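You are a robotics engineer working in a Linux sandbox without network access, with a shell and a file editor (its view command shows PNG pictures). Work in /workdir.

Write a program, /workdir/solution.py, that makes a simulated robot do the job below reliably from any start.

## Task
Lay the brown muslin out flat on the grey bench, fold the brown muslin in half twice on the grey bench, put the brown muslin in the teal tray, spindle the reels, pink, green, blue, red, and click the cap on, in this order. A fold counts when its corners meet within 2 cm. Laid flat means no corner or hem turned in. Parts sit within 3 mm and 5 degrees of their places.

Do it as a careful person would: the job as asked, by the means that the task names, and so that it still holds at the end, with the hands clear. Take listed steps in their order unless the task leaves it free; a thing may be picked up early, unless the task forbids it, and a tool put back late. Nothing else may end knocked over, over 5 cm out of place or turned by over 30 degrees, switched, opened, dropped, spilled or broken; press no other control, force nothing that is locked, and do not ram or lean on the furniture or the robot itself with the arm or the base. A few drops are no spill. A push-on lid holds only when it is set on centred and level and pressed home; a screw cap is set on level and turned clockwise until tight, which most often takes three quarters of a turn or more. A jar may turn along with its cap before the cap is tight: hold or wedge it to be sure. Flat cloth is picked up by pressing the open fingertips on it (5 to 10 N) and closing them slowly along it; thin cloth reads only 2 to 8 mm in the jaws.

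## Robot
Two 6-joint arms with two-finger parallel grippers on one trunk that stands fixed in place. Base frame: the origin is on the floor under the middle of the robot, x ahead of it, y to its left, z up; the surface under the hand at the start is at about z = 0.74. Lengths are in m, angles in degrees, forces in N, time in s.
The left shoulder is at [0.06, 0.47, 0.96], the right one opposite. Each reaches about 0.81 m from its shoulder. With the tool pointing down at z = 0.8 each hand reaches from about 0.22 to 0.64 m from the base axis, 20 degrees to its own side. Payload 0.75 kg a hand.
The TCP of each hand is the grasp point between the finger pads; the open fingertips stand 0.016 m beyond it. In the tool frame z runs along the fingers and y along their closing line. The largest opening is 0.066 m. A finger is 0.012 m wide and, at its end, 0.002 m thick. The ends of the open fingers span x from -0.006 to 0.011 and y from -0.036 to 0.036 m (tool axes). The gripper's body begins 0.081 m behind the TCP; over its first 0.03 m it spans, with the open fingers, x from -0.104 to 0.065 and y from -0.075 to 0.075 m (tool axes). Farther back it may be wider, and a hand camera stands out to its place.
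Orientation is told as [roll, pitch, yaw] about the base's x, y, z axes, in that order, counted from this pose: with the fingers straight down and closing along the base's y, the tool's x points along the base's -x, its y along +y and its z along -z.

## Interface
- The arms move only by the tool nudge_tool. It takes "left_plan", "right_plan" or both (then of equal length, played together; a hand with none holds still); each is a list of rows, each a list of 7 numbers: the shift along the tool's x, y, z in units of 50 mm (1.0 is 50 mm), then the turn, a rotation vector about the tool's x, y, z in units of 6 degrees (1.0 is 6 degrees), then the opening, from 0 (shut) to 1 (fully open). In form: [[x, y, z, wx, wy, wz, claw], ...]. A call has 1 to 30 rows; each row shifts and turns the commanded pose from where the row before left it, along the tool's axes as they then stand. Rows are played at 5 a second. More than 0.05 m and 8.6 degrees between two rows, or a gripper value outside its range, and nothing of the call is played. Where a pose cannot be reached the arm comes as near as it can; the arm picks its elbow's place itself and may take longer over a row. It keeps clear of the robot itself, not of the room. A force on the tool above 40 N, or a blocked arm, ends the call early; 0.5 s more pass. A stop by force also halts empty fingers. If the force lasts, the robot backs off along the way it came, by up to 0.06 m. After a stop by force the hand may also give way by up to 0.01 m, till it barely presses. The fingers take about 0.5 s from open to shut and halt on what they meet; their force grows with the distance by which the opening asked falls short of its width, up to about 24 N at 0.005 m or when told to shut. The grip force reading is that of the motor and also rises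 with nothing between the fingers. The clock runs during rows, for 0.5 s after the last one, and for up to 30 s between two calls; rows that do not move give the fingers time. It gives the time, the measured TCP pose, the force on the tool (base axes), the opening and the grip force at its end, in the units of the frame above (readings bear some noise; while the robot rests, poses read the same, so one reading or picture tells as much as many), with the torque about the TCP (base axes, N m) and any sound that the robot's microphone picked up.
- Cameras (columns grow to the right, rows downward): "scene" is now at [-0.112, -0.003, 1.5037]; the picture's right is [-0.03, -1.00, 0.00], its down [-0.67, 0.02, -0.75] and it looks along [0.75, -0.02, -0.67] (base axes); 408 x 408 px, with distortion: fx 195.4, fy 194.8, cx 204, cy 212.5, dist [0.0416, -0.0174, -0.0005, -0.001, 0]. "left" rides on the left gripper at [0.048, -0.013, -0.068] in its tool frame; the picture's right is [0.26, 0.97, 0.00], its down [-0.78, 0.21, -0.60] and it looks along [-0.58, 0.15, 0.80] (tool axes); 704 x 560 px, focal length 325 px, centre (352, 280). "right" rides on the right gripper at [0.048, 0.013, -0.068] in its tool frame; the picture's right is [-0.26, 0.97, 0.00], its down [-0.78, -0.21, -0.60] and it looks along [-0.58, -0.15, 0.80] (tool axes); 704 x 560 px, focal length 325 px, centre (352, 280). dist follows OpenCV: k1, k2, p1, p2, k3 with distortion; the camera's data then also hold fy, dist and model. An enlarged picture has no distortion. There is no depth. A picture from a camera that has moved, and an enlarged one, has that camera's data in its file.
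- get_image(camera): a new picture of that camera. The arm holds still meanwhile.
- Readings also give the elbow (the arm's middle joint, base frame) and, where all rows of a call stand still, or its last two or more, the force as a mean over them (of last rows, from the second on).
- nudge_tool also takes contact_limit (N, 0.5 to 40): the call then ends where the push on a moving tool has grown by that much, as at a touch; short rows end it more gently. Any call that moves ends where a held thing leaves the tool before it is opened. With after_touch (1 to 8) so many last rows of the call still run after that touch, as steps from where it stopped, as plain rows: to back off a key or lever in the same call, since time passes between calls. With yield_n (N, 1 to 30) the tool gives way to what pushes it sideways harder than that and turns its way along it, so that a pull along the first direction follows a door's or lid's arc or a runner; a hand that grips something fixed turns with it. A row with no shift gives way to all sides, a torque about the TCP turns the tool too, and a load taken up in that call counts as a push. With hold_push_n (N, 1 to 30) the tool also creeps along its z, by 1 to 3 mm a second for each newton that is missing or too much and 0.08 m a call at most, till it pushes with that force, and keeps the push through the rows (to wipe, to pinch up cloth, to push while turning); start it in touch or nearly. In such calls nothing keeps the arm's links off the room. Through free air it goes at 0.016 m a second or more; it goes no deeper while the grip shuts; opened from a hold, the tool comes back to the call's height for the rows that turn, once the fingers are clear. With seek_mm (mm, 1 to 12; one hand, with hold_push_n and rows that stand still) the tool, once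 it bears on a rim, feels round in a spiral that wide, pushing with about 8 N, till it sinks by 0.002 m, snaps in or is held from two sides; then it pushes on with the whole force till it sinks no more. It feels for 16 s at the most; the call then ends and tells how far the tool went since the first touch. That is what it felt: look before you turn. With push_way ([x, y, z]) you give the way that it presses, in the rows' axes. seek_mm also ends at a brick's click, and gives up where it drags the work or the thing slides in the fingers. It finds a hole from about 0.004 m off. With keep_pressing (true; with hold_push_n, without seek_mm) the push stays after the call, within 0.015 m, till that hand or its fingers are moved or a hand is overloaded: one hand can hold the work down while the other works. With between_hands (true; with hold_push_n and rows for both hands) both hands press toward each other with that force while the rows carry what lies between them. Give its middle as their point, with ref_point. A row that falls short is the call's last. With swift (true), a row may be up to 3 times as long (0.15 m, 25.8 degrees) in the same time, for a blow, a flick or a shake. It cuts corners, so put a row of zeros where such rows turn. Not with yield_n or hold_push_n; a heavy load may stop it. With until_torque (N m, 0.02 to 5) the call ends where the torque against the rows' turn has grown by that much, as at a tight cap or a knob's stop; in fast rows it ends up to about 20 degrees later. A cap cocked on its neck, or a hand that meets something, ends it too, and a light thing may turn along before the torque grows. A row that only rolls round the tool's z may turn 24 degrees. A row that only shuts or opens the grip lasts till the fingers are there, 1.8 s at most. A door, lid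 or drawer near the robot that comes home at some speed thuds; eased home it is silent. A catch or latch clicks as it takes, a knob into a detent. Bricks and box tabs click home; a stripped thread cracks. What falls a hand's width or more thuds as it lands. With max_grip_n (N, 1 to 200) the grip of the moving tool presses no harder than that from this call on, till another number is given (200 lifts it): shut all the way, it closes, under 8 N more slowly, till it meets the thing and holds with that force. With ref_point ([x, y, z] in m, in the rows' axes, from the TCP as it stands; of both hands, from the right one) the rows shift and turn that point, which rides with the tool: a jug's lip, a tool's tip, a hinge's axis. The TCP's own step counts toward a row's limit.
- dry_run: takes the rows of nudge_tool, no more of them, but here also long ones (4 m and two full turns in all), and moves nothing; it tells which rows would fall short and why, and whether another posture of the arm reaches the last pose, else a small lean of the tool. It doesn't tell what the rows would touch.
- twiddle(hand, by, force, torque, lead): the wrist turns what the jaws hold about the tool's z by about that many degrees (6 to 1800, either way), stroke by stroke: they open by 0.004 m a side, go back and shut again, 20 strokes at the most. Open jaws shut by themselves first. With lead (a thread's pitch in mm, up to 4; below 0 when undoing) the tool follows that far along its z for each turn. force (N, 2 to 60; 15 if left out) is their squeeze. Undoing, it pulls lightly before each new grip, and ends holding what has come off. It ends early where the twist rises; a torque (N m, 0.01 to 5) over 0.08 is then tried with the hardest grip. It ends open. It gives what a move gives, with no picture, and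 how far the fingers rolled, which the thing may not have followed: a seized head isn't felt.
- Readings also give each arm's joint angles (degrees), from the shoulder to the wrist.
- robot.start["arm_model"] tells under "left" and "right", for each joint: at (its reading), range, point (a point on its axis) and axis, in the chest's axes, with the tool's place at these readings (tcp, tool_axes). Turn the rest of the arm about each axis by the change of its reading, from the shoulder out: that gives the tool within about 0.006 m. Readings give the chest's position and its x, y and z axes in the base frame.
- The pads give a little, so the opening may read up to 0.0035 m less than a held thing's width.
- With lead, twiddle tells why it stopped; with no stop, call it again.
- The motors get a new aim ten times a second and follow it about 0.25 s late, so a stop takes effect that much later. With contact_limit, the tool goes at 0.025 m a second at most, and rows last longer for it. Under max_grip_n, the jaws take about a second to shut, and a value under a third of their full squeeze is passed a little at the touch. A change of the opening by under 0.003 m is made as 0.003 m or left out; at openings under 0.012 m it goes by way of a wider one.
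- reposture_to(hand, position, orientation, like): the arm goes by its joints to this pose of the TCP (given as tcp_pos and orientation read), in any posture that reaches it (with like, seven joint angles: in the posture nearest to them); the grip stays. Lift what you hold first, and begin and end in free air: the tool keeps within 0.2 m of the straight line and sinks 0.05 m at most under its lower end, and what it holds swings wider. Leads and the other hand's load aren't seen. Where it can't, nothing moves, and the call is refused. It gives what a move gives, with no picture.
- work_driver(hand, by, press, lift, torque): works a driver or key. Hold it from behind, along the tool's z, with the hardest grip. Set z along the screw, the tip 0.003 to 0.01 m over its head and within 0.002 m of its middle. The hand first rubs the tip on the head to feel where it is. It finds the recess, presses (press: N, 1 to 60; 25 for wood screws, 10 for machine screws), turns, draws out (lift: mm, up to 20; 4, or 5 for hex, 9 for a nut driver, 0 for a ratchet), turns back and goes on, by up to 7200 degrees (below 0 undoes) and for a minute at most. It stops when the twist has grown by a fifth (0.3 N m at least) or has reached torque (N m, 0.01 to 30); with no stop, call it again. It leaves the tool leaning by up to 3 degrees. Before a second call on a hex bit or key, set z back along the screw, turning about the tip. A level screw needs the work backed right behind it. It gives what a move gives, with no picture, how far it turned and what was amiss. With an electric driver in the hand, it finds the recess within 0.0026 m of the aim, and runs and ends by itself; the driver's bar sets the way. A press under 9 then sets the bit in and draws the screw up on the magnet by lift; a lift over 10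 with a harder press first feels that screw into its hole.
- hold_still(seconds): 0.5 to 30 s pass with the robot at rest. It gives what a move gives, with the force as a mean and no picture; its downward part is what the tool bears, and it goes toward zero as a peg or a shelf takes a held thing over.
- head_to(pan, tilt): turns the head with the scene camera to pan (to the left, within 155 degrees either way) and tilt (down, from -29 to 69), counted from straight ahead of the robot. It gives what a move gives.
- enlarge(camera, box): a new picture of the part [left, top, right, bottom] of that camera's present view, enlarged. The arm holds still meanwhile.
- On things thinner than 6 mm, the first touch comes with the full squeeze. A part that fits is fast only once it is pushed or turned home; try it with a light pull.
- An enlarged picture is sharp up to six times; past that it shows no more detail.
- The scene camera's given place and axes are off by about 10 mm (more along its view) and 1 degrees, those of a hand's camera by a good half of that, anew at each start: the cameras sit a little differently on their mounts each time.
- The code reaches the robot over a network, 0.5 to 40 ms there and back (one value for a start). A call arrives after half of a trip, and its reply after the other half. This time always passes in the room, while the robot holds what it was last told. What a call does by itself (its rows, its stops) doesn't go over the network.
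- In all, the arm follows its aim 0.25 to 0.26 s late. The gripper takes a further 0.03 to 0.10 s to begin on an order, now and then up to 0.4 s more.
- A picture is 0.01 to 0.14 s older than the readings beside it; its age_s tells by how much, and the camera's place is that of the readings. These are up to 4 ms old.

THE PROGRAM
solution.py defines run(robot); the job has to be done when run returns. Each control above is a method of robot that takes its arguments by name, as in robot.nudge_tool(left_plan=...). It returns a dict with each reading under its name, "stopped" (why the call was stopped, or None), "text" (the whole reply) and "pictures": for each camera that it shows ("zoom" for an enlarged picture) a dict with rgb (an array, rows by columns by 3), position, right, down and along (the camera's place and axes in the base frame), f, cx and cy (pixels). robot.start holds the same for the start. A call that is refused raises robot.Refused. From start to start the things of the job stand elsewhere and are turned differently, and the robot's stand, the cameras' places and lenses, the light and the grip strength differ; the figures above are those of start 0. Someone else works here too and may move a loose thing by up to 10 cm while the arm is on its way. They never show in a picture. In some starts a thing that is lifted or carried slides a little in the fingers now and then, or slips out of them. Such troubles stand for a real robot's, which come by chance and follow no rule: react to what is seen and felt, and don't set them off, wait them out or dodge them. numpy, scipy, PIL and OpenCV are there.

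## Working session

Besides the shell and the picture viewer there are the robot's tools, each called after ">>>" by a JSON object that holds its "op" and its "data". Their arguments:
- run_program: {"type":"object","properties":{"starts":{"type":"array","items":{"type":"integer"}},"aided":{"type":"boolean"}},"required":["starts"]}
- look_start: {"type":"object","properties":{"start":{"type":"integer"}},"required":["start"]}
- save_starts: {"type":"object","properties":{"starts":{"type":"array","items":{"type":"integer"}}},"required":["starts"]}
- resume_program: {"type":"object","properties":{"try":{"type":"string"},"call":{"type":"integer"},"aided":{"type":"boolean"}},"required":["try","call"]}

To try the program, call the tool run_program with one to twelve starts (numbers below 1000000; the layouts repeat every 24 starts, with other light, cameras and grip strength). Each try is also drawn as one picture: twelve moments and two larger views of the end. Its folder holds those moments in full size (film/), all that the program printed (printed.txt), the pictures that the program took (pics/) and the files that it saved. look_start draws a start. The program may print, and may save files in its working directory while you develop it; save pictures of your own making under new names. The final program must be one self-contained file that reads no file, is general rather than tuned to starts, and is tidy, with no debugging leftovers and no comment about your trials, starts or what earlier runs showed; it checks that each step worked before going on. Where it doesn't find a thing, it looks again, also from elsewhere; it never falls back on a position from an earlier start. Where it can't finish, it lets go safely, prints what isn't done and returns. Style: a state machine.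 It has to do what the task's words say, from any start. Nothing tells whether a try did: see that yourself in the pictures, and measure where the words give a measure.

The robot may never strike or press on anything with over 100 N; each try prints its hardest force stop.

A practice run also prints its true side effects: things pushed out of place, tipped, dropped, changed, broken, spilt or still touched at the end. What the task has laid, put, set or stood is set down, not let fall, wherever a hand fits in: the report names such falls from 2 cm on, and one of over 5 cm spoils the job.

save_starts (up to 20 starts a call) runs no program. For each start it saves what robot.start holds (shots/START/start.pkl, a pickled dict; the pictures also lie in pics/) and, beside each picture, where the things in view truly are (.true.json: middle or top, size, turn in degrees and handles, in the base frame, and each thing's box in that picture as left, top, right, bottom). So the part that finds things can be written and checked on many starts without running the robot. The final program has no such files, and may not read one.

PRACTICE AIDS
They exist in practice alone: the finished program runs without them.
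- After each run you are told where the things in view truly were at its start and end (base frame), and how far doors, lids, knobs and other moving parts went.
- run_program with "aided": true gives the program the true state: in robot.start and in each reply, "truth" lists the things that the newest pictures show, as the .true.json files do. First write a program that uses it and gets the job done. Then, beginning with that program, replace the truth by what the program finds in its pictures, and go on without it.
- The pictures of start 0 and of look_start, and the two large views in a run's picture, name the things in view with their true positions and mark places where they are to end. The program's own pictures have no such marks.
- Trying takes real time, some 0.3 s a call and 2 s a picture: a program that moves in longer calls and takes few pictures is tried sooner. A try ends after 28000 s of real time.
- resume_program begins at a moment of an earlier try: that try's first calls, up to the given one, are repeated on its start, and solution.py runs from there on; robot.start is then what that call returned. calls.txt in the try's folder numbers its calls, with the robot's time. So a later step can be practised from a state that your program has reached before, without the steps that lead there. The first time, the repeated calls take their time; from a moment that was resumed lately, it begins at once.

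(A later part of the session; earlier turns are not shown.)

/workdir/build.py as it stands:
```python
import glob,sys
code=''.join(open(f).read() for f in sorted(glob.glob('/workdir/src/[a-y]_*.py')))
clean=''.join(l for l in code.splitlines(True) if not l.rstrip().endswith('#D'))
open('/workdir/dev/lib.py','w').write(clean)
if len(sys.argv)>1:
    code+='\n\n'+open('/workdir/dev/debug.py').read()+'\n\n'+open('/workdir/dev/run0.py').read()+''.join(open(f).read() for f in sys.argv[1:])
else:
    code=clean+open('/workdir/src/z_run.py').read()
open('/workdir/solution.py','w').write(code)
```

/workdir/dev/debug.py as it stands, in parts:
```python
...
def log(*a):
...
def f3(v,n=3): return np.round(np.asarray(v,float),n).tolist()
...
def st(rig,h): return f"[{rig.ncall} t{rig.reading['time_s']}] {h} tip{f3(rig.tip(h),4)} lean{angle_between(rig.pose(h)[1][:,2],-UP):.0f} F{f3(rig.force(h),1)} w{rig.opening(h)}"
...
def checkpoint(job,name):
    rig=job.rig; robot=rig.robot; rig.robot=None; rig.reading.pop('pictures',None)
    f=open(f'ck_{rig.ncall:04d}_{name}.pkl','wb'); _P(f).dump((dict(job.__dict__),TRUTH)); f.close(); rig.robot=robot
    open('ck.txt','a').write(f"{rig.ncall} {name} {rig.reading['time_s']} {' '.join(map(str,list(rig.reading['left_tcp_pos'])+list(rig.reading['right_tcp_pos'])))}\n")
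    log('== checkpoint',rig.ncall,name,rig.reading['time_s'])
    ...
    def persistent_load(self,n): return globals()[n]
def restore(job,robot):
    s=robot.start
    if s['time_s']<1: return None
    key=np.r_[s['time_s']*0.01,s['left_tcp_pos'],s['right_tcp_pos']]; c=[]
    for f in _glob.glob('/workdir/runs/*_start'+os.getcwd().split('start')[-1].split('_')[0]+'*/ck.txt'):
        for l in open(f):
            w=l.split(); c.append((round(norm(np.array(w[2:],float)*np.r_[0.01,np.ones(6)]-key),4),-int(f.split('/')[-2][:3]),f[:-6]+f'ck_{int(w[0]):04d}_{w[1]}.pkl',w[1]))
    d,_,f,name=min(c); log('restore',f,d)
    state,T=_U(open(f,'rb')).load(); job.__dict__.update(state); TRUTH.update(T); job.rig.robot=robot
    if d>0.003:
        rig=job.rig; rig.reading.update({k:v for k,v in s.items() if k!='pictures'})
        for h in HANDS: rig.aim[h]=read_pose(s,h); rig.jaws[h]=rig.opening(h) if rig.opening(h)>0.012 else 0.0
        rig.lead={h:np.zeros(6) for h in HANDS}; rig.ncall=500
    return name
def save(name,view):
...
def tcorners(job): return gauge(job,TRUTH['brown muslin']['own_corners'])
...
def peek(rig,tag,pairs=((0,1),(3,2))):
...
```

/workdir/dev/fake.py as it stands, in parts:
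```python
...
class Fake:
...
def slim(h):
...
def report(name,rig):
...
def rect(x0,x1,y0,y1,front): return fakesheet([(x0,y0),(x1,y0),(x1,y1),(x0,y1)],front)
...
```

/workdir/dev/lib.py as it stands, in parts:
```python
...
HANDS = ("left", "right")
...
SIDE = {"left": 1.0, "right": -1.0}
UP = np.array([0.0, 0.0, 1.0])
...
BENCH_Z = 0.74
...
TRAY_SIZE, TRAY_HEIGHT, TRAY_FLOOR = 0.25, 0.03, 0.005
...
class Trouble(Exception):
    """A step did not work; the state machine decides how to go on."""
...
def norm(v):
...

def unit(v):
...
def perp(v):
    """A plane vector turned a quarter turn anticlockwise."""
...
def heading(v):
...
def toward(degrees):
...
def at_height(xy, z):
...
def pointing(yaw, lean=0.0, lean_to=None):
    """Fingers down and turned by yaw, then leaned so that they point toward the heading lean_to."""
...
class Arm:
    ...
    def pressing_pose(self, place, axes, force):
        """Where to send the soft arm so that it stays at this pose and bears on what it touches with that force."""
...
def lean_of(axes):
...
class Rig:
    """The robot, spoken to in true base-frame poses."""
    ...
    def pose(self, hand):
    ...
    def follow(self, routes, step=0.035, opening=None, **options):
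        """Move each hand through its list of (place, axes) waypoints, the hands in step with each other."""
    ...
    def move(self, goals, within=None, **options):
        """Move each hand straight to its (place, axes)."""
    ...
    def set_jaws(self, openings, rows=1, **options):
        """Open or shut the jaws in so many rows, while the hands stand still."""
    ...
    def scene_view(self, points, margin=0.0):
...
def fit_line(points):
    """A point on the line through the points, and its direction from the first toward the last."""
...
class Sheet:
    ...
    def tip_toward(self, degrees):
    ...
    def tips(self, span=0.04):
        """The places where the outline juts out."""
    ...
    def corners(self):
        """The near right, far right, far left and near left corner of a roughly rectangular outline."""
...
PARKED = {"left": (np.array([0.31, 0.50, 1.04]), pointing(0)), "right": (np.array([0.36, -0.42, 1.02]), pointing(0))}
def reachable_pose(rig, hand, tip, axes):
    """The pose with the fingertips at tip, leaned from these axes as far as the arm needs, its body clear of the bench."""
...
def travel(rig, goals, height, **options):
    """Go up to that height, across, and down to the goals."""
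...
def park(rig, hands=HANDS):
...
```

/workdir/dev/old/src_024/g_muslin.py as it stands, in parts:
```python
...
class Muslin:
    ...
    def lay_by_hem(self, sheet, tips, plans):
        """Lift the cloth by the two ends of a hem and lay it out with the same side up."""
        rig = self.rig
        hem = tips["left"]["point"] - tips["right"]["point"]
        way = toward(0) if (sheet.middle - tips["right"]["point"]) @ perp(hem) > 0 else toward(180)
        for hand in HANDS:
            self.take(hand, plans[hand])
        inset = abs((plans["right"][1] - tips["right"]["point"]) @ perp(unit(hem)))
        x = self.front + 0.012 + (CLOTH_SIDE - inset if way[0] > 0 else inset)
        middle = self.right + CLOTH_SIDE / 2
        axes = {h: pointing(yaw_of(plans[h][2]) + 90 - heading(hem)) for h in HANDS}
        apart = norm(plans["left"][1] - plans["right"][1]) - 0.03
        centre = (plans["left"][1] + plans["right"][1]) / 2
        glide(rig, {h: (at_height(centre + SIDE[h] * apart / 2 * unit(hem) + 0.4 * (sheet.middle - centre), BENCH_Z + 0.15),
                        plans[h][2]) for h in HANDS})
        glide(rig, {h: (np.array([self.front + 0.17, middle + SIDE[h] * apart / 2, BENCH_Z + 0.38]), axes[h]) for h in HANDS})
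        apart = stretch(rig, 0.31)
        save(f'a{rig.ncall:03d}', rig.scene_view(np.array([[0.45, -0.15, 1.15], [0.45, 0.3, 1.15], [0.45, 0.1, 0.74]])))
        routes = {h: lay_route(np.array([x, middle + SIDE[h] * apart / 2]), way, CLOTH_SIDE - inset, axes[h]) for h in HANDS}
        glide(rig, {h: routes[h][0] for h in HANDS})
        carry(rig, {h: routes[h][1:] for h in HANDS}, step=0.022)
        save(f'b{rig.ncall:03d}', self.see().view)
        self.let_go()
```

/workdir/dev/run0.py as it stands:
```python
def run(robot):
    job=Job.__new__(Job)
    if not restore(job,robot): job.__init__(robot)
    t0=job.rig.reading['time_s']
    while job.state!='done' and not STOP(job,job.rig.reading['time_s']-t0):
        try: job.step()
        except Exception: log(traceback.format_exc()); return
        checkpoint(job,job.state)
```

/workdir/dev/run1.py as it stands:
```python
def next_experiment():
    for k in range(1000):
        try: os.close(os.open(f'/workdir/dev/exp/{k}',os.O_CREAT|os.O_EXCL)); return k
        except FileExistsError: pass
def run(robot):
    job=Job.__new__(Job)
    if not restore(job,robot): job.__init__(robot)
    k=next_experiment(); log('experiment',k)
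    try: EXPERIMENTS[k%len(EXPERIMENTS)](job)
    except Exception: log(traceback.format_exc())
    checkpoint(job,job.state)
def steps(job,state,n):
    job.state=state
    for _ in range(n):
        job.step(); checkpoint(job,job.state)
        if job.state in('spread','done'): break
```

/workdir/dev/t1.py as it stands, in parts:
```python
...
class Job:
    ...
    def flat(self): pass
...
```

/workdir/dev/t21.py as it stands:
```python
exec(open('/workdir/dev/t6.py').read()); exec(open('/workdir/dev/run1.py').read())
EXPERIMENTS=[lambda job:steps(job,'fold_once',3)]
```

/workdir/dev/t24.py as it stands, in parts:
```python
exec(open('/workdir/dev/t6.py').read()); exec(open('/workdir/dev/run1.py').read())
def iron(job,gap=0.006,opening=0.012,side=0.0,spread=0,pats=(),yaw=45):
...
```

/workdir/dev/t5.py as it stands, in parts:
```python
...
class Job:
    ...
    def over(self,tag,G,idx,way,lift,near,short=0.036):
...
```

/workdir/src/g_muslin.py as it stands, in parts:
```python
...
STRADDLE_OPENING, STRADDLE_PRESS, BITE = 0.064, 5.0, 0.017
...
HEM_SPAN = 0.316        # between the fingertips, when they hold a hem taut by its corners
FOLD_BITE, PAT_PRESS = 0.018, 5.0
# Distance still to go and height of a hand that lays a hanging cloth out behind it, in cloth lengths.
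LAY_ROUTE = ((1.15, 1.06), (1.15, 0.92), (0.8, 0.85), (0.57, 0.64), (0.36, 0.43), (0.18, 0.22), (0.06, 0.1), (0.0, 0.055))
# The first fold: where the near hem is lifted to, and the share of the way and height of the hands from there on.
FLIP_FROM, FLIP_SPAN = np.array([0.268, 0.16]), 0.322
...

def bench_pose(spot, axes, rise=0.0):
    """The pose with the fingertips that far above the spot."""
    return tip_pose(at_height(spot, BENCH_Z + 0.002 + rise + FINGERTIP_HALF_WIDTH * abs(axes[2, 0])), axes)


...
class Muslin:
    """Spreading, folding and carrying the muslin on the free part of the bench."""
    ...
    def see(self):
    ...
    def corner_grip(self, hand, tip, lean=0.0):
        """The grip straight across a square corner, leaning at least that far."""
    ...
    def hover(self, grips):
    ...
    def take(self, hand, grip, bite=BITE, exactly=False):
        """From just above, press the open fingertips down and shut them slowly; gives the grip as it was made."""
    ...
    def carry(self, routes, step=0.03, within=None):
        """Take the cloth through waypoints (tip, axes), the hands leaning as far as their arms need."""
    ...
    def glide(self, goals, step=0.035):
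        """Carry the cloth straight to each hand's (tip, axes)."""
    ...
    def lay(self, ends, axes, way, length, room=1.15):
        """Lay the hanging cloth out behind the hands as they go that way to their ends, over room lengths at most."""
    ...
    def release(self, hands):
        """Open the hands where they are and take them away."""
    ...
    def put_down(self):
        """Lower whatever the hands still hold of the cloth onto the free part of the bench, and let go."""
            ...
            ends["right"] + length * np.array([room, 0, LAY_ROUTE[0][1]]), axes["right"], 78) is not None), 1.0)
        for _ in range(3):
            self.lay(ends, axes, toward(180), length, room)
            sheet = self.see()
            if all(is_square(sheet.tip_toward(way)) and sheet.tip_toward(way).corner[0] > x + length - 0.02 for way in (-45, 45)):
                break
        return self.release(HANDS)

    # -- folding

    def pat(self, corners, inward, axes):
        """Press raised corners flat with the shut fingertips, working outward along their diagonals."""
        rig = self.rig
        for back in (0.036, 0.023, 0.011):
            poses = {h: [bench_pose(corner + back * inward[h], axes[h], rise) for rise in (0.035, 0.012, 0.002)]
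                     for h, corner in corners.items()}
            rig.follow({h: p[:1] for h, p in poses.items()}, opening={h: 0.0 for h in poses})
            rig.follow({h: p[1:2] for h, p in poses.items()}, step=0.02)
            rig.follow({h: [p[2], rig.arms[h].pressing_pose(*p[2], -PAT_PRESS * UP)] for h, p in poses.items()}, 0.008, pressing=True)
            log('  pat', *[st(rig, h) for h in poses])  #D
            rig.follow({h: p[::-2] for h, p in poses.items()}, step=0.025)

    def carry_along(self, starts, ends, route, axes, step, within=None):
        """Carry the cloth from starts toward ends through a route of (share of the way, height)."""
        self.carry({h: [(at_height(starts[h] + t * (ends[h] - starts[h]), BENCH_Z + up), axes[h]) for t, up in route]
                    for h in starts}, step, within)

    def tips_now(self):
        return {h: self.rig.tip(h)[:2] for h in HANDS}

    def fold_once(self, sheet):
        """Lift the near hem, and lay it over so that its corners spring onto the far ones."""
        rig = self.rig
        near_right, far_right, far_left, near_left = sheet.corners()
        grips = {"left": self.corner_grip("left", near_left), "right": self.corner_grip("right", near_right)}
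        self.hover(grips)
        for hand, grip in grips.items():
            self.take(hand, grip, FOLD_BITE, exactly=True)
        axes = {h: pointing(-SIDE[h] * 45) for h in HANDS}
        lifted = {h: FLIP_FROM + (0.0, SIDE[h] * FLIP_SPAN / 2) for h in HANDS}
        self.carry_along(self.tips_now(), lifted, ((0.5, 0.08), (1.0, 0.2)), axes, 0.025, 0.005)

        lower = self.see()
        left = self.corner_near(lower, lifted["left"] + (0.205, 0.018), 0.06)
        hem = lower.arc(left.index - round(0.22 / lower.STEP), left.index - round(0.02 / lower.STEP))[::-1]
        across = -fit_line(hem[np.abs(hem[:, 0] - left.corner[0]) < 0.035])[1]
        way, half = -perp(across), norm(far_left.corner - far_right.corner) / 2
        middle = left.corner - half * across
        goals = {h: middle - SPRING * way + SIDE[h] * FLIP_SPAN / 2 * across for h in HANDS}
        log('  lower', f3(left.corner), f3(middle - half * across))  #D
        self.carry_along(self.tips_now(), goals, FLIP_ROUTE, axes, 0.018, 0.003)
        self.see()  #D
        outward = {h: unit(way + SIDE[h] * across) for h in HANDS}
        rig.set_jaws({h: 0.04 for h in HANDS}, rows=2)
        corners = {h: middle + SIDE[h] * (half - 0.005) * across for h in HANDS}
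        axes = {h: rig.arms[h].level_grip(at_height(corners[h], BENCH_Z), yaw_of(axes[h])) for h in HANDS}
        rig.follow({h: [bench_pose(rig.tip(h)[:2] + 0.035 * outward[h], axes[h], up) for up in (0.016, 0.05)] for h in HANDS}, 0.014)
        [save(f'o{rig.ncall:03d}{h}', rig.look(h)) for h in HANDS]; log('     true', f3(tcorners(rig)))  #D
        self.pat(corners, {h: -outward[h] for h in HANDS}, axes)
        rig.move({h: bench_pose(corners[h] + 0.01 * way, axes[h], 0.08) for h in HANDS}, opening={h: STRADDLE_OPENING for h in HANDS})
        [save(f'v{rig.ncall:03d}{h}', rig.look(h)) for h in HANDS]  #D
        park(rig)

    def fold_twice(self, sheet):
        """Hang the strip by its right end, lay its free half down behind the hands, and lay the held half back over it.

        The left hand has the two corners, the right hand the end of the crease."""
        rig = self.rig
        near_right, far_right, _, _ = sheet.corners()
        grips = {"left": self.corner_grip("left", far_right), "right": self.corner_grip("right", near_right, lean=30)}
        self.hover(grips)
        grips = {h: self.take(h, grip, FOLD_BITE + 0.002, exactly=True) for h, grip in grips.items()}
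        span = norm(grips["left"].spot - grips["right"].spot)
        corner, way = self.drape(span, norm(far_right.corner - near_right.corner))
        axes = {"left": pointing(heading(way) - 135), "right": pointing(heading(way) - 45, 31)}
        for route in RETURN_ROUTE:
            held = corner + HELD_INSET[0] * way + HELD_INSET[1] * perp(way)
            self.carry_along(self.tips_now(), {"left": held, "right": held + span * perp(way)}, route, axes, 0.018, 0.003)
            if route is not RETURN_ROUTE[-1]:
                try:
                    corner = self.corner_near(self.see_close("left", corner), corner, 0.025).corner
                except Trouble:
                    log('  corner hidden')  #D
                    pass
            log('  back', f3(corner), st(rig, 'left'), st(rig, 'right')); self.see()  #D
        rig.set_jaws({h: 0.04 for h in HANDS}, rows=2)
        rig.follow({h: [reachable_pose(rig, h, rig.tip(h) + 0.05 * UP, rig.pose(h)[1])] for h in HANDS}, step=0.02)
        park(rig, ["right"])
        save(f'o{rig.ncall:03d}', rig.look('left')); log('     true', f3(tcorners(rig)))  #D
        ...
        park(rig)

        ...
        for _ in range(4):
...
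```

View /workdir/view/a.png

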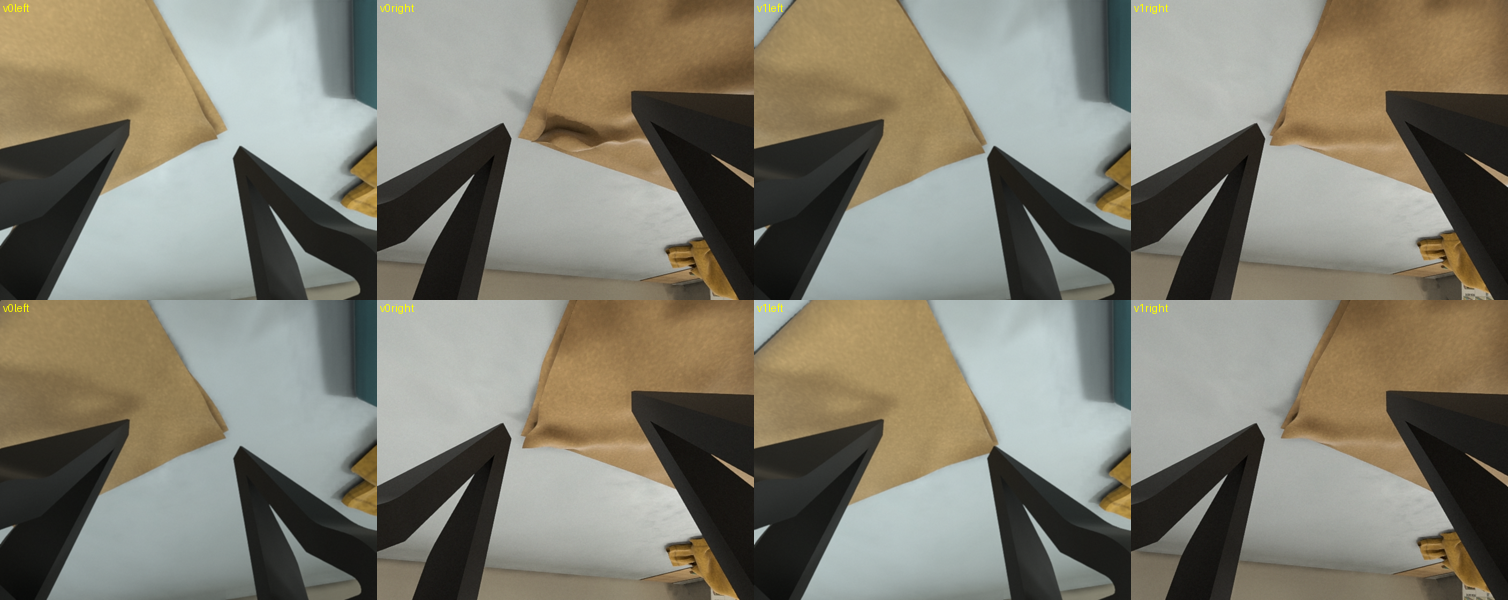

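```bash
cd /workdir && cp src/g_muslin.py dev/g_drape.py.txt && python - <<'E'
p='src/g_muslin.py'; s=open(p).read()
a=s.index('# The first fold: where'); b=s.index('def bench_pose')
s=s[:a]+'''# Share of the way and height of hands that lay a lifted end of the cloth over.
FLIP_ROUTE = ((0.2, 0.148), (0.45, 0.088), (0.7, 0.043), (0.88, 0.025), (1.0, 0.018))
SPRING = 0.059          # folded over and let go, a corner uncurls that far past the fingertips


'''+s[b:]
s=s.replace("FOLD_BITE, PAT_PRESS = 0.018, 5.0","PAT_PRESS = 2.0")
a=s.index('    # -- folding'); 
s=s[:a]+'''    # -- folding

    def tips_now(self):
        return {h: self.rig.tip(h)[:2] for h in HANDS}

    def carry_over(self, ends, route, axes, step, within):
        """Carry the cloth toward the ends through a route of (share of the way, height)."""
        self.carry({h: [(at_height(start + t * (ends[h] - start), BENCH_Z + up), axes[h]) for t, up in route]
                    for h, start in self.tips_now().items()}, step, within)

    def take_corners(self, grips, bite):
        self.hover(grips)
        return {hand: self.take(hand, grip, bite, exactly=True) for hand, grip in grips.items()}

    def fold_once(self, sheet):
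        """Lay the near hem over onto the far one."""
        near_right, far_right, far_left, near_left = sheet.corners()
        self.take_corners({"left": self.corner_grip("left", near_left), "right": self.corner_grip("right", near_right)}, 0.018)
        width = norm(far_left.corner - far_right.corner)
        self.flip(np.array([self.front - 0.012, 0.34]), toward(0), toward(-90), width, (0.015, width - 0.015),
                  {h: pointing(-SIDE[h] * 45) for h in HANDS})

    def fold_twice(self, sheet):
        """Lay the strip's right end over onto its left end; the left hand has the two corners, the right the crease."""
        near_right, far_right, _, _ = sheet.corners()
        grips = self.take_corners({"left": self.corner_grip("left", far_right),
                                   "right": self.corner_grip("right", near_right, lean=30)}, 0.022)
        span = norm(grips["left"].spot - grips["right"].spot)
        self.flip(np.array([self.front + 0.18, -0.05]), toward(90), toward(180), norm(far_right.corner - near_right.corner),
                  (0.015, 0.015 + span), {"left": pointing(-45), "right": pointing(45, 31)})

    def flip(self, lifted, way, along, width, insets, axes):
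        """Lift the held end, the left hand to lifted, and lay it over that way onto the other end.

        The ends run along from the left hand's corner; insets are the hands' distances from it."""
        insets = dict(zip(HANDS, insets))
        self.carry_over({h: lifted + (insets[h] - insets["left"]) * along for h in HANDS}, ((0.5, 0.08), (1.0, 0.2)), axes, 0.025, 0.004)
        lower, sense = self.see(), round(perp(way) @ along)
        corner = self.corner_near(lower, lifted + 0.21 * way - insets["left"] * along, 0.06)
        end = lower.edge[(corner.index + sense * np.arange(10, round(0.65 * width / lower.STEP))) % len(lower.edge)]
        along = fit_line(end[np.abs((end - corner.corner) @ way) < 0.035])[1]
        way = -sense * perp(along)
        log('  lower', f3(corner.corner), f3(along), f3(width), insets)  #D
        self.carry_over({h: corner.corner + insets[h] * along - SPRING * way for h in HANDS}, FLIP_ROUTE, axes, 0.018, 0.003)
        peek(self.rig, 'held', PAIRS[sense]); checkpoint(JOB[0], 'held')  #D
        self.smooth({"left": corner.corner, "right": corner.corner + width * along}, way, along, axes)

    def smooth(self, corners, way, along, axes):
        """Let go, stroke the curled corners out, which slides the cloth along, and pat them flat."""
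        rig, inward = self.rig, {h: unit(SIDE[h] * along - way) for h in HANDS}
        rig.set_jaws({h: 0.025 for h in HANDS}, rows=2)
        rig.follow({h: [reachable_pose(rig, h, at_height(start + t * (corners[h] + 0.008 * way - start), BENCH_Z + up), axes[h])
                        for t, up in ((0.25, 0.007), (1.0, 0.007), (1.1, 0.035))] for h, start in self.tips_now().items()}, 0.01)
        peek(rig, 'swept', PAIRS[round(perp(way) @ along)])  #D
        for hand in HANDS:
            expected = corners[hand] + 0.035 * way
            rig.move({hand: reachable_pose(rig, hand, at_height(expected, BENCH_Z + 0.06), axes[hand])},
                     opening={hand: STRADDLE_OPENING})
        park(rig)
        sheet = self.see()
        self.pat({h: sheet.tip_toward(heading(-inward[h])).corner for h in HANDS}, inward, axes)
        peek(rig, 'patted', PAIRS[round(perp(way) @ along)])  #D
        park(rig)

    def pat(self, corners, inward, axes):
        """Press raised corners flat with the shut fingertips, working outward along their diagonals."""
        rig = self.rig
        for back in (0.034, 0.021, 0.009):
            poses = {h: [reachable_pose(rig, h, at_height(corner + back * inward[h], BENCH_Z + up), axes[h]) for up in (0.04, 0.004)]
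                     for h, corner in corners.items()}
            travel(rig, {h: above for h, (above, _) in poses.items()}, BENCH_Z + 0.04, opening={h: 0.0 for h in poses})
            rig.follow({h: [down, rig.arms[h].pressing_pose(*down, -PAT_PRESS * UP)] for h, (_, down) in poses.items()},
                       0.012, pressing=True)
            log('  pat', *[st(rig, h) for h in poses])  #D
            rig.follow({h: p[::-1] for h, p in poses.items()}, step=0.025)

    @staticmethod
    def corner_near(sheet, point, within):
        tip = min(sheet.tips(), key=lambda tip: norm(tip.point - point), default=None)
        if tip is None or norm(tip.point - point) > within:
            raise Trouble("the corner to fold onto is not in sight")
        return tip

    def lay_in_tray(self, sheet, tray):
        """Take all four corners in one grip and lay the folded cloth in along the tray's diagonal."""
        rig, grip = self.rig, self.corner_grip("left", sheet.tip_toward(45))
        self.take_corners({"left": grip}, 0.024)
        way, length = toward(tray[2] + 45), 0.225
        axes = pointing(heading(way))
        self.glide({"left": (at_height((grip.spot + sheet.middle) / 2, BENCH_Z + 0.12), grip.axes)}, step=0.025)
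        self.glide({"left": (at_height(sheet.middle, BENCH_Z + 0.29), axes)}, step=0.025)
        end = at_height(tray[:2] + 0.102 * way, BENCH_Z + TRAY_FLOOR + 0.005)
        self.glide({"left": (end + at_height(-length * way, 0.29), axes)})
        save(f's{rig.ncall:03d}', rig.scene_view(rig.tip('left') - [0, 0, 0.12], 0.2))  #D
        self.lay({"left": end}, {"left": axes}, way, length, 1.0)
        self.release(["left"])
'''
s=s.replace('''        for hand in HANDS:
            expected = corners[hand] + 0.035 * way
            rig.move({hand: reachable_pose(rig, hand, at_height(expected, BENCH_Z + 0.06), axes[hand])},
                     opening={hand: STRADDLE_OPENING})
''','')
open(p,'w').write(s)
p='dev/debug.py'; s=open(p).read()
s+='''
PAIRS={-1:((0,1),(3,2)),1:((0,2),(1,2),(3,2))}; JOB=[None]
'''
s=s.replace("def restore(job,robot):\n","def restore(job,robot):\n    JOB[0]=job\n")
s=s.replace("rig.robot=None; rig.reading.pop('pictures',None)","rig.robot=None; rig.reading.pop('pictures',None)")
open(p,'w').write(s)
E
cat > /tmp/fk.py <<'E'
import sys; sys.path.insert(0,'/workdir/dev')
from fake import *
for front,right in ((0.28,-0.1),(0.23,-0.05)):
    rig=Rig(Fake(14)); rig.move(PARKED); rig.robot.trace=[]
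    m=Muslin(rig,front,right,[]); x,y=m.place; m.aim=lambda h,g,b,e:g; m.see_close=lambda h,s:m.see()
    def go(name,fn,*sheets):
        q=list(sheets); m.see=lambda:q.pop(0) if len(q)>1 else q[0]
        try: fn()
        except Trouble as e: print('TROUBLE',name,e); m.put_down(); park(rig)
        report(name,rig)
    y1=0.355-0.352; f=front
    go('fold1',lambda:m.fold_once(rect(x,x+0.352,y,y+0.352,front)),rect(f+0.02,f+0.197,y1,y1+0.352,front),rect(f+0.07,f+0.25,y1,y1+0.352,front))
    go('fold2',lambda:m.fold_twice(rect(f+0.07,f+0.25,y1,y1+0.352,front)),rect(f+0.02,f+0.195,0,0.163,front),rect(f+0.02,f+0.195,0.03,0.205,front))
    sq=rect(f+0.02,f+0.195,0.03,0.205,front)
    go('stow',lambda:m.lay_in_tray(sq,np.array([front+0.135,right+0.67,0])),sq)
E
rm -f dev/exp/*; python build.py dev/t21.py; OMP_NUM_THREADS=1 python /tmp/fk.py
```

```text
fold1 t 59 rows 175 spare {'left': (5.5, [0.27, 0.34, 0.96]), 'right': (-1.0, [0.44, 0.01, 0.75])} maxlean [2, 26] gap 0.125 76
fold2 t 58 rows 194 spare {'left': (1.4, [0.51, 0.02, 0.73]), 'right': (-1.3, [0.29, 0.17, 0.75])} maxlean [27, 45] gap 0.003 73
stow t 28 rows 97 spare {'left': (7.9, [0.31, 0.5, 1.04]), 'right': (9.0, [0.36, -0.42, 1.02])} maxlean [2, 1] gap 0.359 47
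TROUBLE fold1 the left hand cannot reach [0.22 0.34 0.94]
fold1 t 32 rows 82 spare {'left': (7.0, [0.29, 0.4, 0.95]), 'right': (9.0, [0.35, -0.4, 1.01])} maxlean [2, 3] gap 0.117 69
fold2 t 60 rows 196 spare {'left': (2.0, [0.41, -0.05, 0.96]), 'right': (-0.5, [0.25, 0.18, 0.73])} maxlean [19, 40] gap 0.006 146
stow t 29 rows 99 spare {'left': (5.2, [0.28, 0.54, 1.01]), 'right': (9.0, [0.36, -0.42, 1.02])} maxlean [2, 1] gap 0.359 47
```

```bash
cd /workdir && cat > /tmp/gp.py <<'E'
import sys; sys.path.insert(0,'/workdir/dev')
from fake import *
rig=Rig(Fake(14))
def gap(L,R,al,ar):
    p={'left':reachable_pose(rig,'left',np.array(L),al),'right':reachable_pose(rig,'right',np.array(R),ar)}
    a,b=[p[h][0]+slim(h)@p[h][1].T for h in HANDS]; return f"{np.linalg.norm(a[:,None]-b[None],axis=-1).min()*1000:.0f}({lean_of(p['left'][1]):.0f},{lean_of(p['right'][1]):.0f})"
for al,ar in (((-45,),(45,31)),((-45,),(45,38,25)),((-45,),(30,35)),((-45,),(45,40,10)),((-60,),(45,31)),((-30,),(45,31)),((-45,),(60,35,30))):
    print(al,ar,[gap((x,y,z),(x-s,y,z),pointing(*al),pointing(*ar)) for x,y,z,s in ((0.455,-0.03,0.94,0.144),(0.455,-0.03,0.94,0.135),(0.46,-0.05,0.94,0.135),(0.44,-0.04,0.94,0.135),(0.515,0.02,0.745,0.14),(0.5,0,0.82,0.135),(0.46,0.12,0.76,0.135),(0.475,0.19,0.747,0.176),(0.45,0.19,0.747,0.128))])
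E
OMP_NUM_THREADS=1 python /tmp/gp.py
```

```text
(-45,) (45, 31) ['6(21,31)', '4(21,31)', '5(27,31)', '4(21,31)', '6(15,31)', '5(15,31)', '19(0,31)', '58(0,39)', '18(0,42)']Traceback (most recent call last):
  File "/tmp/gp.py", line 8, in <module>
    print(al,ar,[gap((x,y,z),(x-s,y,z),pointing(*al),pointing(*ar)) for x,y,z,s in ((0.455,-0.03,0.94,0.144),(0.455,-0.03,0.94,0.135),(0.46,-0.05,0.94,0.135),(0.44,-0.04,0.94,0.135),(0.515,0.02,0.745,0.14),(0.5,0,0.82,0.135),(0.46,0.12,0.76,0.135),(0.475,0.19,0.747,0.176),(0.45,0.19,0.747,0.128))])
                 ~~~^^^^^^^^^^^^^^^^^^^^^^^^^^^^^^^^^^^^^^^^^^^^^^^
  File "/tmp/gp.py", line 5, in gap
    p={'left':reachable_pose(rig,'left',np.array(L),al),'right':reachable_pose(rig,'right',np.array(R),ar)}
                                                                ~~~~~~~~~~~~~~^^^^^^^^^^^^^^^^^^^^^^^^^^^^
  File "/workdir/dev/lib.py", line 1033, in reachable_pose
    raise Trouble(f"the {hand} hand cannot reach {np.round(tip, 2)}")
lib.Trouble: the right hand cannot reach [0.32 0.19 0.75]
```

```bash
cd /workdir && python - <<'E'
p='src/g_muslin.py'; s=open(p).read()
s=s.replace("np.array([self.front - 0.012, 0.34])","np.array([0.265, 0.34])").replace("np.array([self.front + 0.18, -0.05])","np.array([0.46, -0.035])")
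s=s.replace('''        self.pat({h: sheet.tip_toward(heading(-inward[h])).corner for h in HANDS}, inward, axes)
        peek(rig, 'patted', PAIRS[round(perp(way) @ along)])  #D
        park(rig)
''','''        for hands in [HANDS] if norm(corners["left"] - corners["right"]) > 0.25 else zip(HANDS):
            self.pat({h: sheet.tip_toward(heading(-inward[h])).corner for h in hands}, inward, axes)
            park(rig)
        peek(rig, 'patted', PAIRS[round(perp(way) @ along)])  #D
''')
s=s.replace('''            travel(rig, {h: above for h, (above, _) in poses.items()}, BENCH_Z + 0.04, opening={h: 0.0 for h in poses})
''','''            travel(rig, {h: above for h, (above, _) in poses.items()}, 0.86 if back == PATS[0] else BENCH_Z,
                   opening={h: 0.0 for h in poses}, step=0.045)
''').replace("for back in (0.034, 0.021, 0.009):","for back in PATS:").replace("PAT_PRESS = 2.0","PATS, PAT_PRESS = (0.034, 0.021, 0.009), 2.0    # distances from the corner, and force")
s=s.replace("(0.015, 0.015 + span)","(0.015, 0.015 + max(span, 0.14))")
open(p,'w').write(s)
E
rm -f dev/exp/*; python build.py dev/t21.py; OMP_NUM_THREADS=1 python /tmp/fk.py
```

```text
fold1 t 59 rows 172 spare {'left': (5.2, [0.27, 0.34, 0.96]), 'right': (-1.0, [0.44, 0.01, 0.75])} maxlean [2, 26] gap 0.125 76
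fold2 t 73 rows 236 spare {'left': (0.4, [0.46, -0.01, 0.89]), 'right': (-1.4, [0.29, 0.17, 0.75])} maxlean [24, 45] gap 0.004 60
stow t 28 rows 97 spare {'left': (7.9, [0.31, 0.5, 1.04]), 'right': (9.0, [0.36, -0.42, 1.02])} maxlean [2, 1] gap 0.358 47
fold1 t 59 rows 173 spare {'left': (5.2, [0.27, 0.34, 0.96]), 'right': (-1.4, [0.46, 0.01, 0.74])} maxlean [2, 18] gap 0.125 63
fold2 t 73 rows 238 spare {'left': (2.7, [0.46, 0.02, 0.73]), 'right': (-0.5, [0.25, 0.18, 0.73])} maxlean [25, 40] gap 0.004 76
stow t 29 rows 99 spare {'left': (5.2, [0.28, 0.54, 1.01]), 'right': (9.0, [0.36, -0.42, 1.02])} maxlean [2, 1] gap 0.359 47
```

>>> {"op": "resume_program", "data": {"try": "014_start14", "call": 136, "aided": true}}

```text
start 14: the program ran to its end; ended at 352 s after 85 calls; force stops 0; side effects: ck tray was pushed out of place; picture: runs/070_start14/film.png
truly, at the start (base frame, m): brown muslin middle [0.536, 0.073, 0.763], its own corners [[0.502, 0.062, 0.741], [0.557, -0.037, 0.756], [0.5, 0.121, 0.789], [0.489, 0.205, 0.746]], 18% lying open; grey bench top [0.68, 0.035, 0.74], turned -90.0 degrees; tray top [0.434, 0.324, 0.745], turned -90.0 degrees; pink lace reel middle [0.422, -0.282, 0.76], turned -176.0 degrees; green lace reel middle [0.311, -0.159, 0.756], turned -144.0 degrees; blue lace reel middle [0.392, -0.385, 0.756], turned -86.0 degrees; red lace reel middle [0.314, -0.298, 0.758], turned -81.0 degrees; wooden end cap middle [0.47, -0.183, 0.757], turned -60.0 degrees; small project board middle [0.47, -0.27, 0.744], turned -90.0 degrees; reel spindle middle [0.56, -0.245, 0.805], turned -90.0 degrees; teal tray middle [0.434, 0.324, 0.755], turned -90.0 degrees
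truly, at the end (base frame, m): brown muslin middle [0.376, 0.128, 0.745], its own corners [[0.39, 0.137, 0.776], [0.462, 0.147, 0.753], [0.48, 0.189, 0.741], [0.453, 0.158, 0.748]], 24% lying open; grey bench top [0.68, 0.035, 0.74], turned -90.0 degrees; tray top [0.418, 0.573, 0.745], turned -89.0 degrees; pink lace reel middle [0.422, -0.282, 0.76], turned -176.0 degrees; green lace reel middle [0.311, -0.159, 0.756], turned -144.0 degrees; blue lace reel middle [0.392, -0.385, 0.756], turned -86.0 degrees; red lace reel middle [0.314, -0.298, 0.758], turned -81.0 degrees; wooden end cap middle [0.47, -0.183, 0.757], turned -60.0 degrees; teal tray middle [0.418, 0.573, 0.755], turned -89.0 degrees; small project board middle [0.47, -0.27, 0.744], turned -90.0 degrees; reel spindle middle [0.56, -0.245, 0.805], turned -90.0 degrees; yellow t-shirt middle [0.643, 0.549, 0.772], its own corners (two of the hem, then the upper outer ends) [[0.564, 0.545, 0.741], [0.636, 0.553, 0.741], [0.692, 0.451, 0.741], [0.588, 0.626, 0.741]], the middle of its top edge [0.727, 0.527, 0.745], 20% lying open
```

```bash
cd /workdir && ./show
```

```text
runs/070_start14/
13:42:18
restore /workdir/runs/015_start14/ck_0136_end.pkl 0.0002
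experiment 0
     true [[0.302, -0.092, 0.741], [0.651, -0.092, 0.741], [0.637, 0.265, 0.741], [0.292, 0.254, 0.752]] open 0.96 top 0.752
  pressed True [0.305, 0.239] yaw -45 [143 t230.0] left tip[0.3027, 0.2402, 0.7429] lean0 F[2.2, -3.1, 3.3] w0.0539
  shut [145 t240.1] left tip[0.3033, 0.2404, 0.7589] lean0 F[-0.8, 0.1, -1.8] w0.0014
  pressed True [0.304, -0.074] yaw 46 [153 t245.8] right tip[0.3027, -0.0743, 0.7429] lean0 F[-0.1, -0.3, 3.0] w0.0536
  shut [155 t250.6] right tip[0.3025, -0.0708, 0.7616] lean0 F[0.6, -0.1, -2.6] w0.0018
     true [[0.255, 0.011, 0.939], [0.464, 0.002, 0.742], [0.468, 0.355, 0.741], [0.255, 0.352, 0.948]] open 0.55 top 0.957
  lower [0.464, 0.342] [-0.028, -1.0] 0.354 {'left': 0.015, 'right': 0.338606327153738}
   held [-78.0, -0.0, 17.0] [-69.0, -16.0, 22.0] low [0.466, -0.001] [0.467, 0.355] top 0.773
== checkpoint 162 held 258.8
   swept [-61.0, -7.0, 13.0] [2.0, -24.0, 34.0] low [0.504, 0.0] [0.475, 0.355] top 0.775
     true [[0.443, -0.007, 0.755], [0.504, 0.0, 0.742], [0.475, 0.355, 0.741], [0.465, 0.332, 0.779]] open 0.5 top 0.779
  pat [169 t271.8] left tip[0.4616, 0.3246, 0.7449] lean0 F[-4.6, 2.4, 15.2] w0.0 [169 t271.8] right tip[0.4801, 0.0294, 0.7449] lean18 F[-2.9, -2.9, 6.9] w0.0
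  pat [172 t275.8] left tip[0.4723, 0.331, 0.7443] lean0 F[-1.1, 0.5, 5.8] w0.0 [172 t275.8] right tip[0.4868, 0.0189, 0.7448] lean18 F[-1.3, -0.2, 15.7] w0.0
  pat [175 t279.2] left tip[0.4797, 0.3411, 0.743] lean0 F[0.1, 1.4, 4.5] w0.0 [175 t279.2] right tip[0.4944, 0.0106, 0.745] lean18 F[0.6, 1.4, 8.3] w0.0
   patted [-62.0, -9.0, 14.0] [-10.0, -39.0, 13.0] low [0.508, 0.006] [0.474, 0.356] top 0.757
== checkpoint 178 fold_twice 284.0
     true [[0.446, -0.003, 0.756], [0.508, 0.006, 0.742], [0.474, 0.356, 0.741], [0.464, 0.317, 0.754]] open 0.49 top 0.757
  pressed True [0.494, 0.02] yaw -35 [187 t293.3] left tip[0.4922, 0.0199, 0.743] lean12 F[-1.5, 1.4, 5.9] w0.0638
  shut [189 t299.5] left tip[0.4939, 0.0193, 0.7649] lean12 F[4.8, -4.5, -2.1] w0.001
  pressed True [0.345, -0.001] yaw 56 [196 t304.3] right tip[0.3462, -0.0005, 0.7463] lean30 F[2.4, 3.8, 7.5] w0.0639
  shut [198 t314.1] right tip[0.3443, 0.0009, 0.7651] lean30 F[1.4, 2.5, -3.2] w0.0027
     true [[0.363, -0.004, 0.946], [0.462, -0.036, 0.939], [0.468, 0.153, 0.741], [0.453, 0.117, 0.756]] open 0.27 top 0.96
  lower [0.466, 0.154] [-0.997, 0.071] 0.168 {'left': 0.015, 'right': 0.16584611419981504}
   held [-103.0, -48.0, 36.0] [-21.0, -59.0, 16.0] [-20.0, -35.0, 15.0] low [0.468, 0.153] [0.468, 0.153] [0.468, 0.153] top 0.784
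== checkpoint 206 held 322.6
   swept [-92.0, -54.0, 34.0] [-19.0, -41.0, 16.0] [-27.0, -27.0, 17.0] low [0.48, 0.191] [0.48, 0.191] [0.48, 0.191] top 0.777
     true [[0.389, 0.138, 0.775], [0.461, 0.151, 0.757], [0.48, 0.191, 0.741], [0.453, 0.164, 0.758]] open 0.24 top 0.775
  pat [213 t340.6] left tip[0.4494, 0.1708, 0.7447] lean0 F[-1.3, 1.7, 12.4] w0.0
  pat [216 t343.9] left tip[0.4612, 0.1781, 0.7436] lean0 F[-1.1, 1.6, 6.8] w0.0
  pat [219 t347.4] left tip[0.4703, 0.1865, 0.7436] lean0 F[1.1, -0.4, 7.4] w0.0
TROUBLE fold_twice the right hand cannot reach [0.35 0.2  0.74]
== checkpoint 221 spread 351.6
== checkpoint 221 spread 351.6
```

View /workdir/view/a.png

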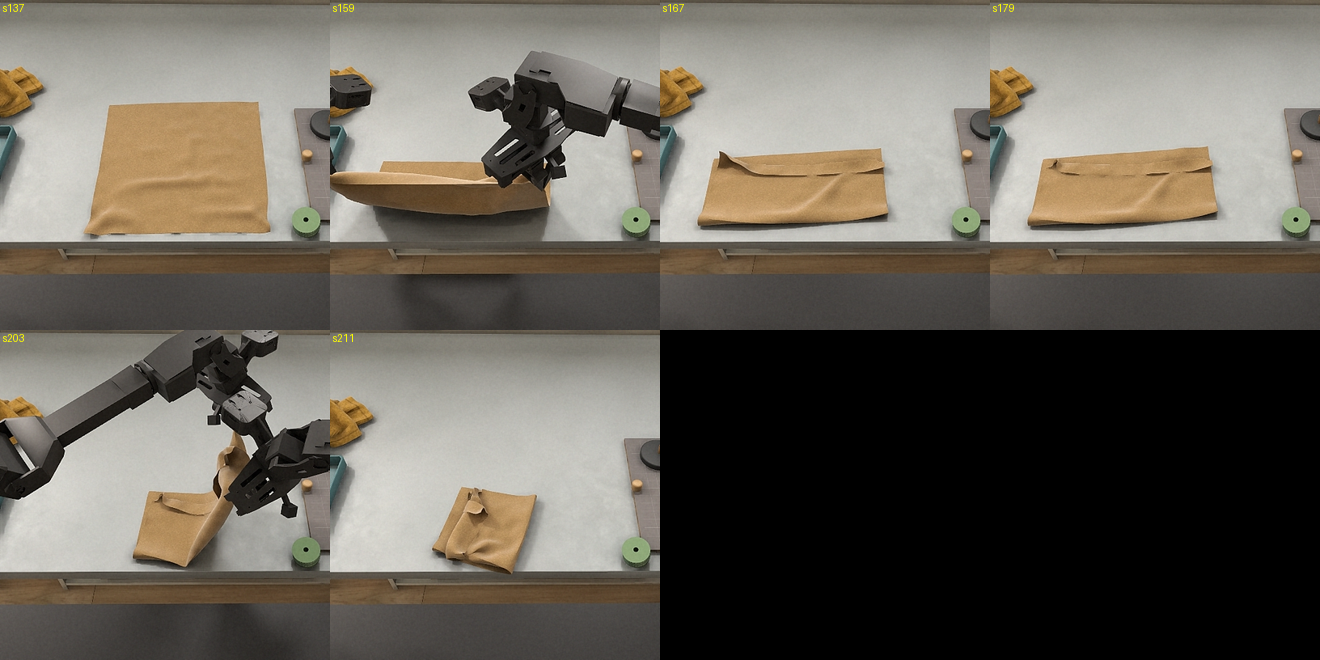

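```bash
cd /workdir && ls runs | grep -v start14 | tr '\n' ' '; ./m 3 500 runs/065_start5/film/$(ls runs/065_start5/film | tail -1) shots/5/pics/*scene.png shots/5/pics/*left.png; ls runs/065_start5/film shots/5/pics
```

```text
003_start1 004_start0 005_start0 006_start0 006_start2 006_start3 006_start4 007_start0 007_start13 007_start15 007_start19 007_start2 007_start3 007_start4 007_start5 008_start12 008_start15 008_start2 008_start3 008_start4 008_start7 009_start12 009_start2 009_start22 009_start4 009_start7 009_start9 010_start12 010_start4 010_start9 011_start4 011_start9 012_start4 013_start4 014_start0 014_start1 014_start17 014_start4 014_start9 063_start3 065_start20 065_start5 runs/065_start5/film:
00_0s.png
01_11s.png
02_22s.png
03_27s.png
04_38s.png
05_50s.png
06_61s.png
07_71s.png
08_82s.png
09_88s.png
10_100s.png
11_109s.png

shots/5/pics:
000_left.json
000_left.png
000_left.true.json
000_right.json
000_right.png
000_right.true.json
000_scene.json
000_scene.png
000_scene.true.json
```

View /workdir/view/a.png

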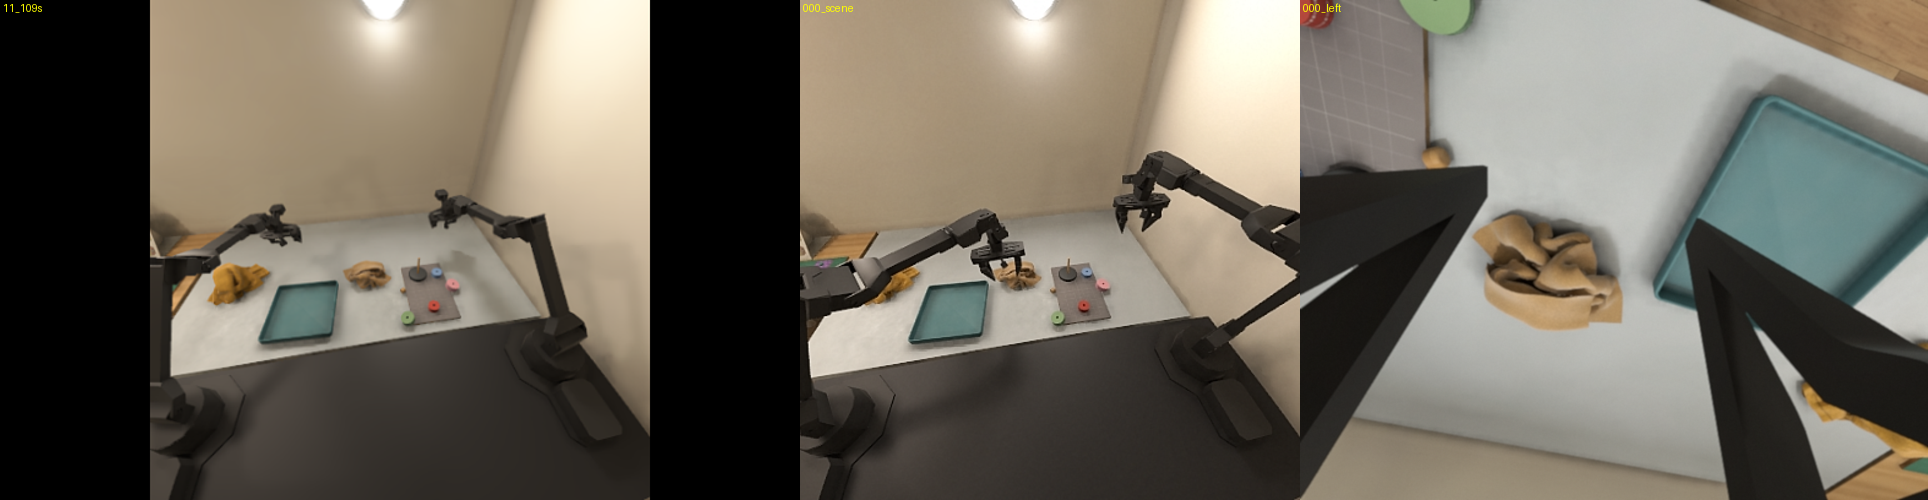

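```bash
cd /workdir && cat > dev/t25.py <<'E'
exec(open('/workdir/dev/t6.py').read()); exec(open('/workdir/dev/run1.py').read())
def side(rig,n): save(f's{rig.ncall:03d}',rig.scene_view(np.array([[0.2,0.13,0.7],[0.5,0.13,1.0]]),0.2)); log(n,f3(tcorners(rig)))
def edge1(job,back=0.05,low=0.27,span=0.318,yc=0.13):
    self=job.muslin; rig=job.rig; sheet=self.see(); f=self.front
    near_right, far_right, far_left, near_left = sheet.corners()
    self.take_corners({"left": self.corner_grip("left", near_left), "right": self.corner_grip("right", near_right)}, 0.017)
    checkpoint(job,'gripped')
    axes={h: pointing(-SIDE[h] * 45) for h in HANDS}
    def go(route,step,within=None): self.carry({h:[(np.array([x,yc+SIDE[h]*span/2,BENCH_Z+z]),axes[h]) for x,z in route] for h in HANDS},step,within)
    self.carry_over({h:np.array([f+0.06,yc+SIDE[h]*span/2]) for h in HANDS},((0.4,0.1),(1,0.25)),axes,0.03,None)
    go(((f+0.03,0.35),(f-back,0.36)),0.03); side(rig,'hang')
    go(((f-back,low),),0.02); side(rig,'low')
    go(((f+0.05,low-0.03),(f+0.15,0.21),(f+0.25,0.2)),0.025,0.004)
    lower=self.see(); tips={'left':lower.tip_toward(135),'right':lower.tip_toward(-135)}
    along=unit(tips['left'].corner-tips['right'].corner); mid=(tips['left'].corner+tips['right'].corner)/2
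    self.carry_over({h:mid+SIDE[h]*0.323/2*along-0.012*perp(along) for h in HANDS},FLIP_ROUTE,axes,0.018,0.003)
    peek(rig,'held'); checkpoint(job,'held')
    rig.set_jaws({h:0.04 for h in HANDS},rows=2); peek(rig,'open')
    rig.move({h:(rig.pose(h)[0]+0.05*UP,axes[h]) for h in HANDS},opening={h:0.064 for h in HANDS})
    park(rig); self.see(); job.state='fold_twice'
EXPERIMENTS=[edge1]
E
rm -f dev/exp/*; python build.py dev/t25.py
```

```text
(no output)
```

>>> {"op": "resume_program", "data": {"try": "014_start14", "call": 136, "aided": true}}

```text
start 14: the program ran to its end; ended at 272 s after 36 calls; force stops 0; side effects: ck tray was pushed out of place; picture: runs/071_start14/film.png
truly, at the start (base frame, m): brown muslin middle [0.536, 0.073, 0.763], its own corners [[0.502, 0.062, 0.741], [0.557, -0.037, 0.756], [0.5, 0.121, 0.789], [0.489, 0.205, 0.746]], 18% lying open; grey bench top [0.68, 0.035, 0.74], turned -90.0 degrees; tray top [0.434, 0.324, 0.745], turned -90.0 degrees; pink lace reel middle [0.422, -0.282, 0.76], turned -176.0 degrees; green lace reel middle [0.311, -0.159, 0.756], turned -144.0 degrees; blue lace reel middle [0.392, -0.385, 0.756], turned -86.0 degrees; red lace reel middle [0.314, -0.298, 0.758], turned -81.0 degrees; wooden end cap middle [0.47, -0.183, 0.757], turned -60.0 degrees; small project board middle [0.47, -0.27, 0.744], turned -90.0 degrees; reel spindle middle [0.56, -0.245, 0.805], turned -90.0 degrees; teal tray middle [0.434, 0.324, 0.755], turned -90.0 degrees
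truly, at the end (base frame, m): brown muslin middle [0.454, 0.117, 0.743], its own corners [[0.386, -0.056, 0.749], [0.382, -0.068, 0.741], [0.355, 0.285, 0.742], [0.348, 0.269, 0.744]], 50% lying open; grey bench top [0.68, 0.035, 0.74], turned -90.0 degrees; tray top [0.418, 0.573, 0.745], turned -89.0 degrees; pink lace reel middle [0.422, -0.282, 0.76], turned -176.0 degrees; green lace reel middle [0.311, -0.159, 0.756], turned -144.0 degrees; blue lace reel middle [0.392, -0.385, 0.756], turned -86.0 degrees; red lace reel middle [0.314, -0.298, 0.758], turned -81.0 degrees; wooden end cap middle [0.47, -0.183, 0.757], turned -60.0 degrees; teal tray middle [0.418, 0.573, 0.755], turned -89.0 degrees; small project board middle [0.47, -0.27, 0.744], turned -90.0 degrees; reel spindle middle [0.56, -0.245, 0.805], turned -90.0 degrees; yellow t-shirt middle [0.643, 0.549, 0.772], its own corners (two of the hem, then the upper outer ends) [[0.564, 0.545, 0.741], [0.636, 0.553, 0.741], [0.692, 0.451, 0.741], [0.588, 0.626, 0.741]], the middle of its top edge [0.727, 0.527, 0.745], 20% lying open
```

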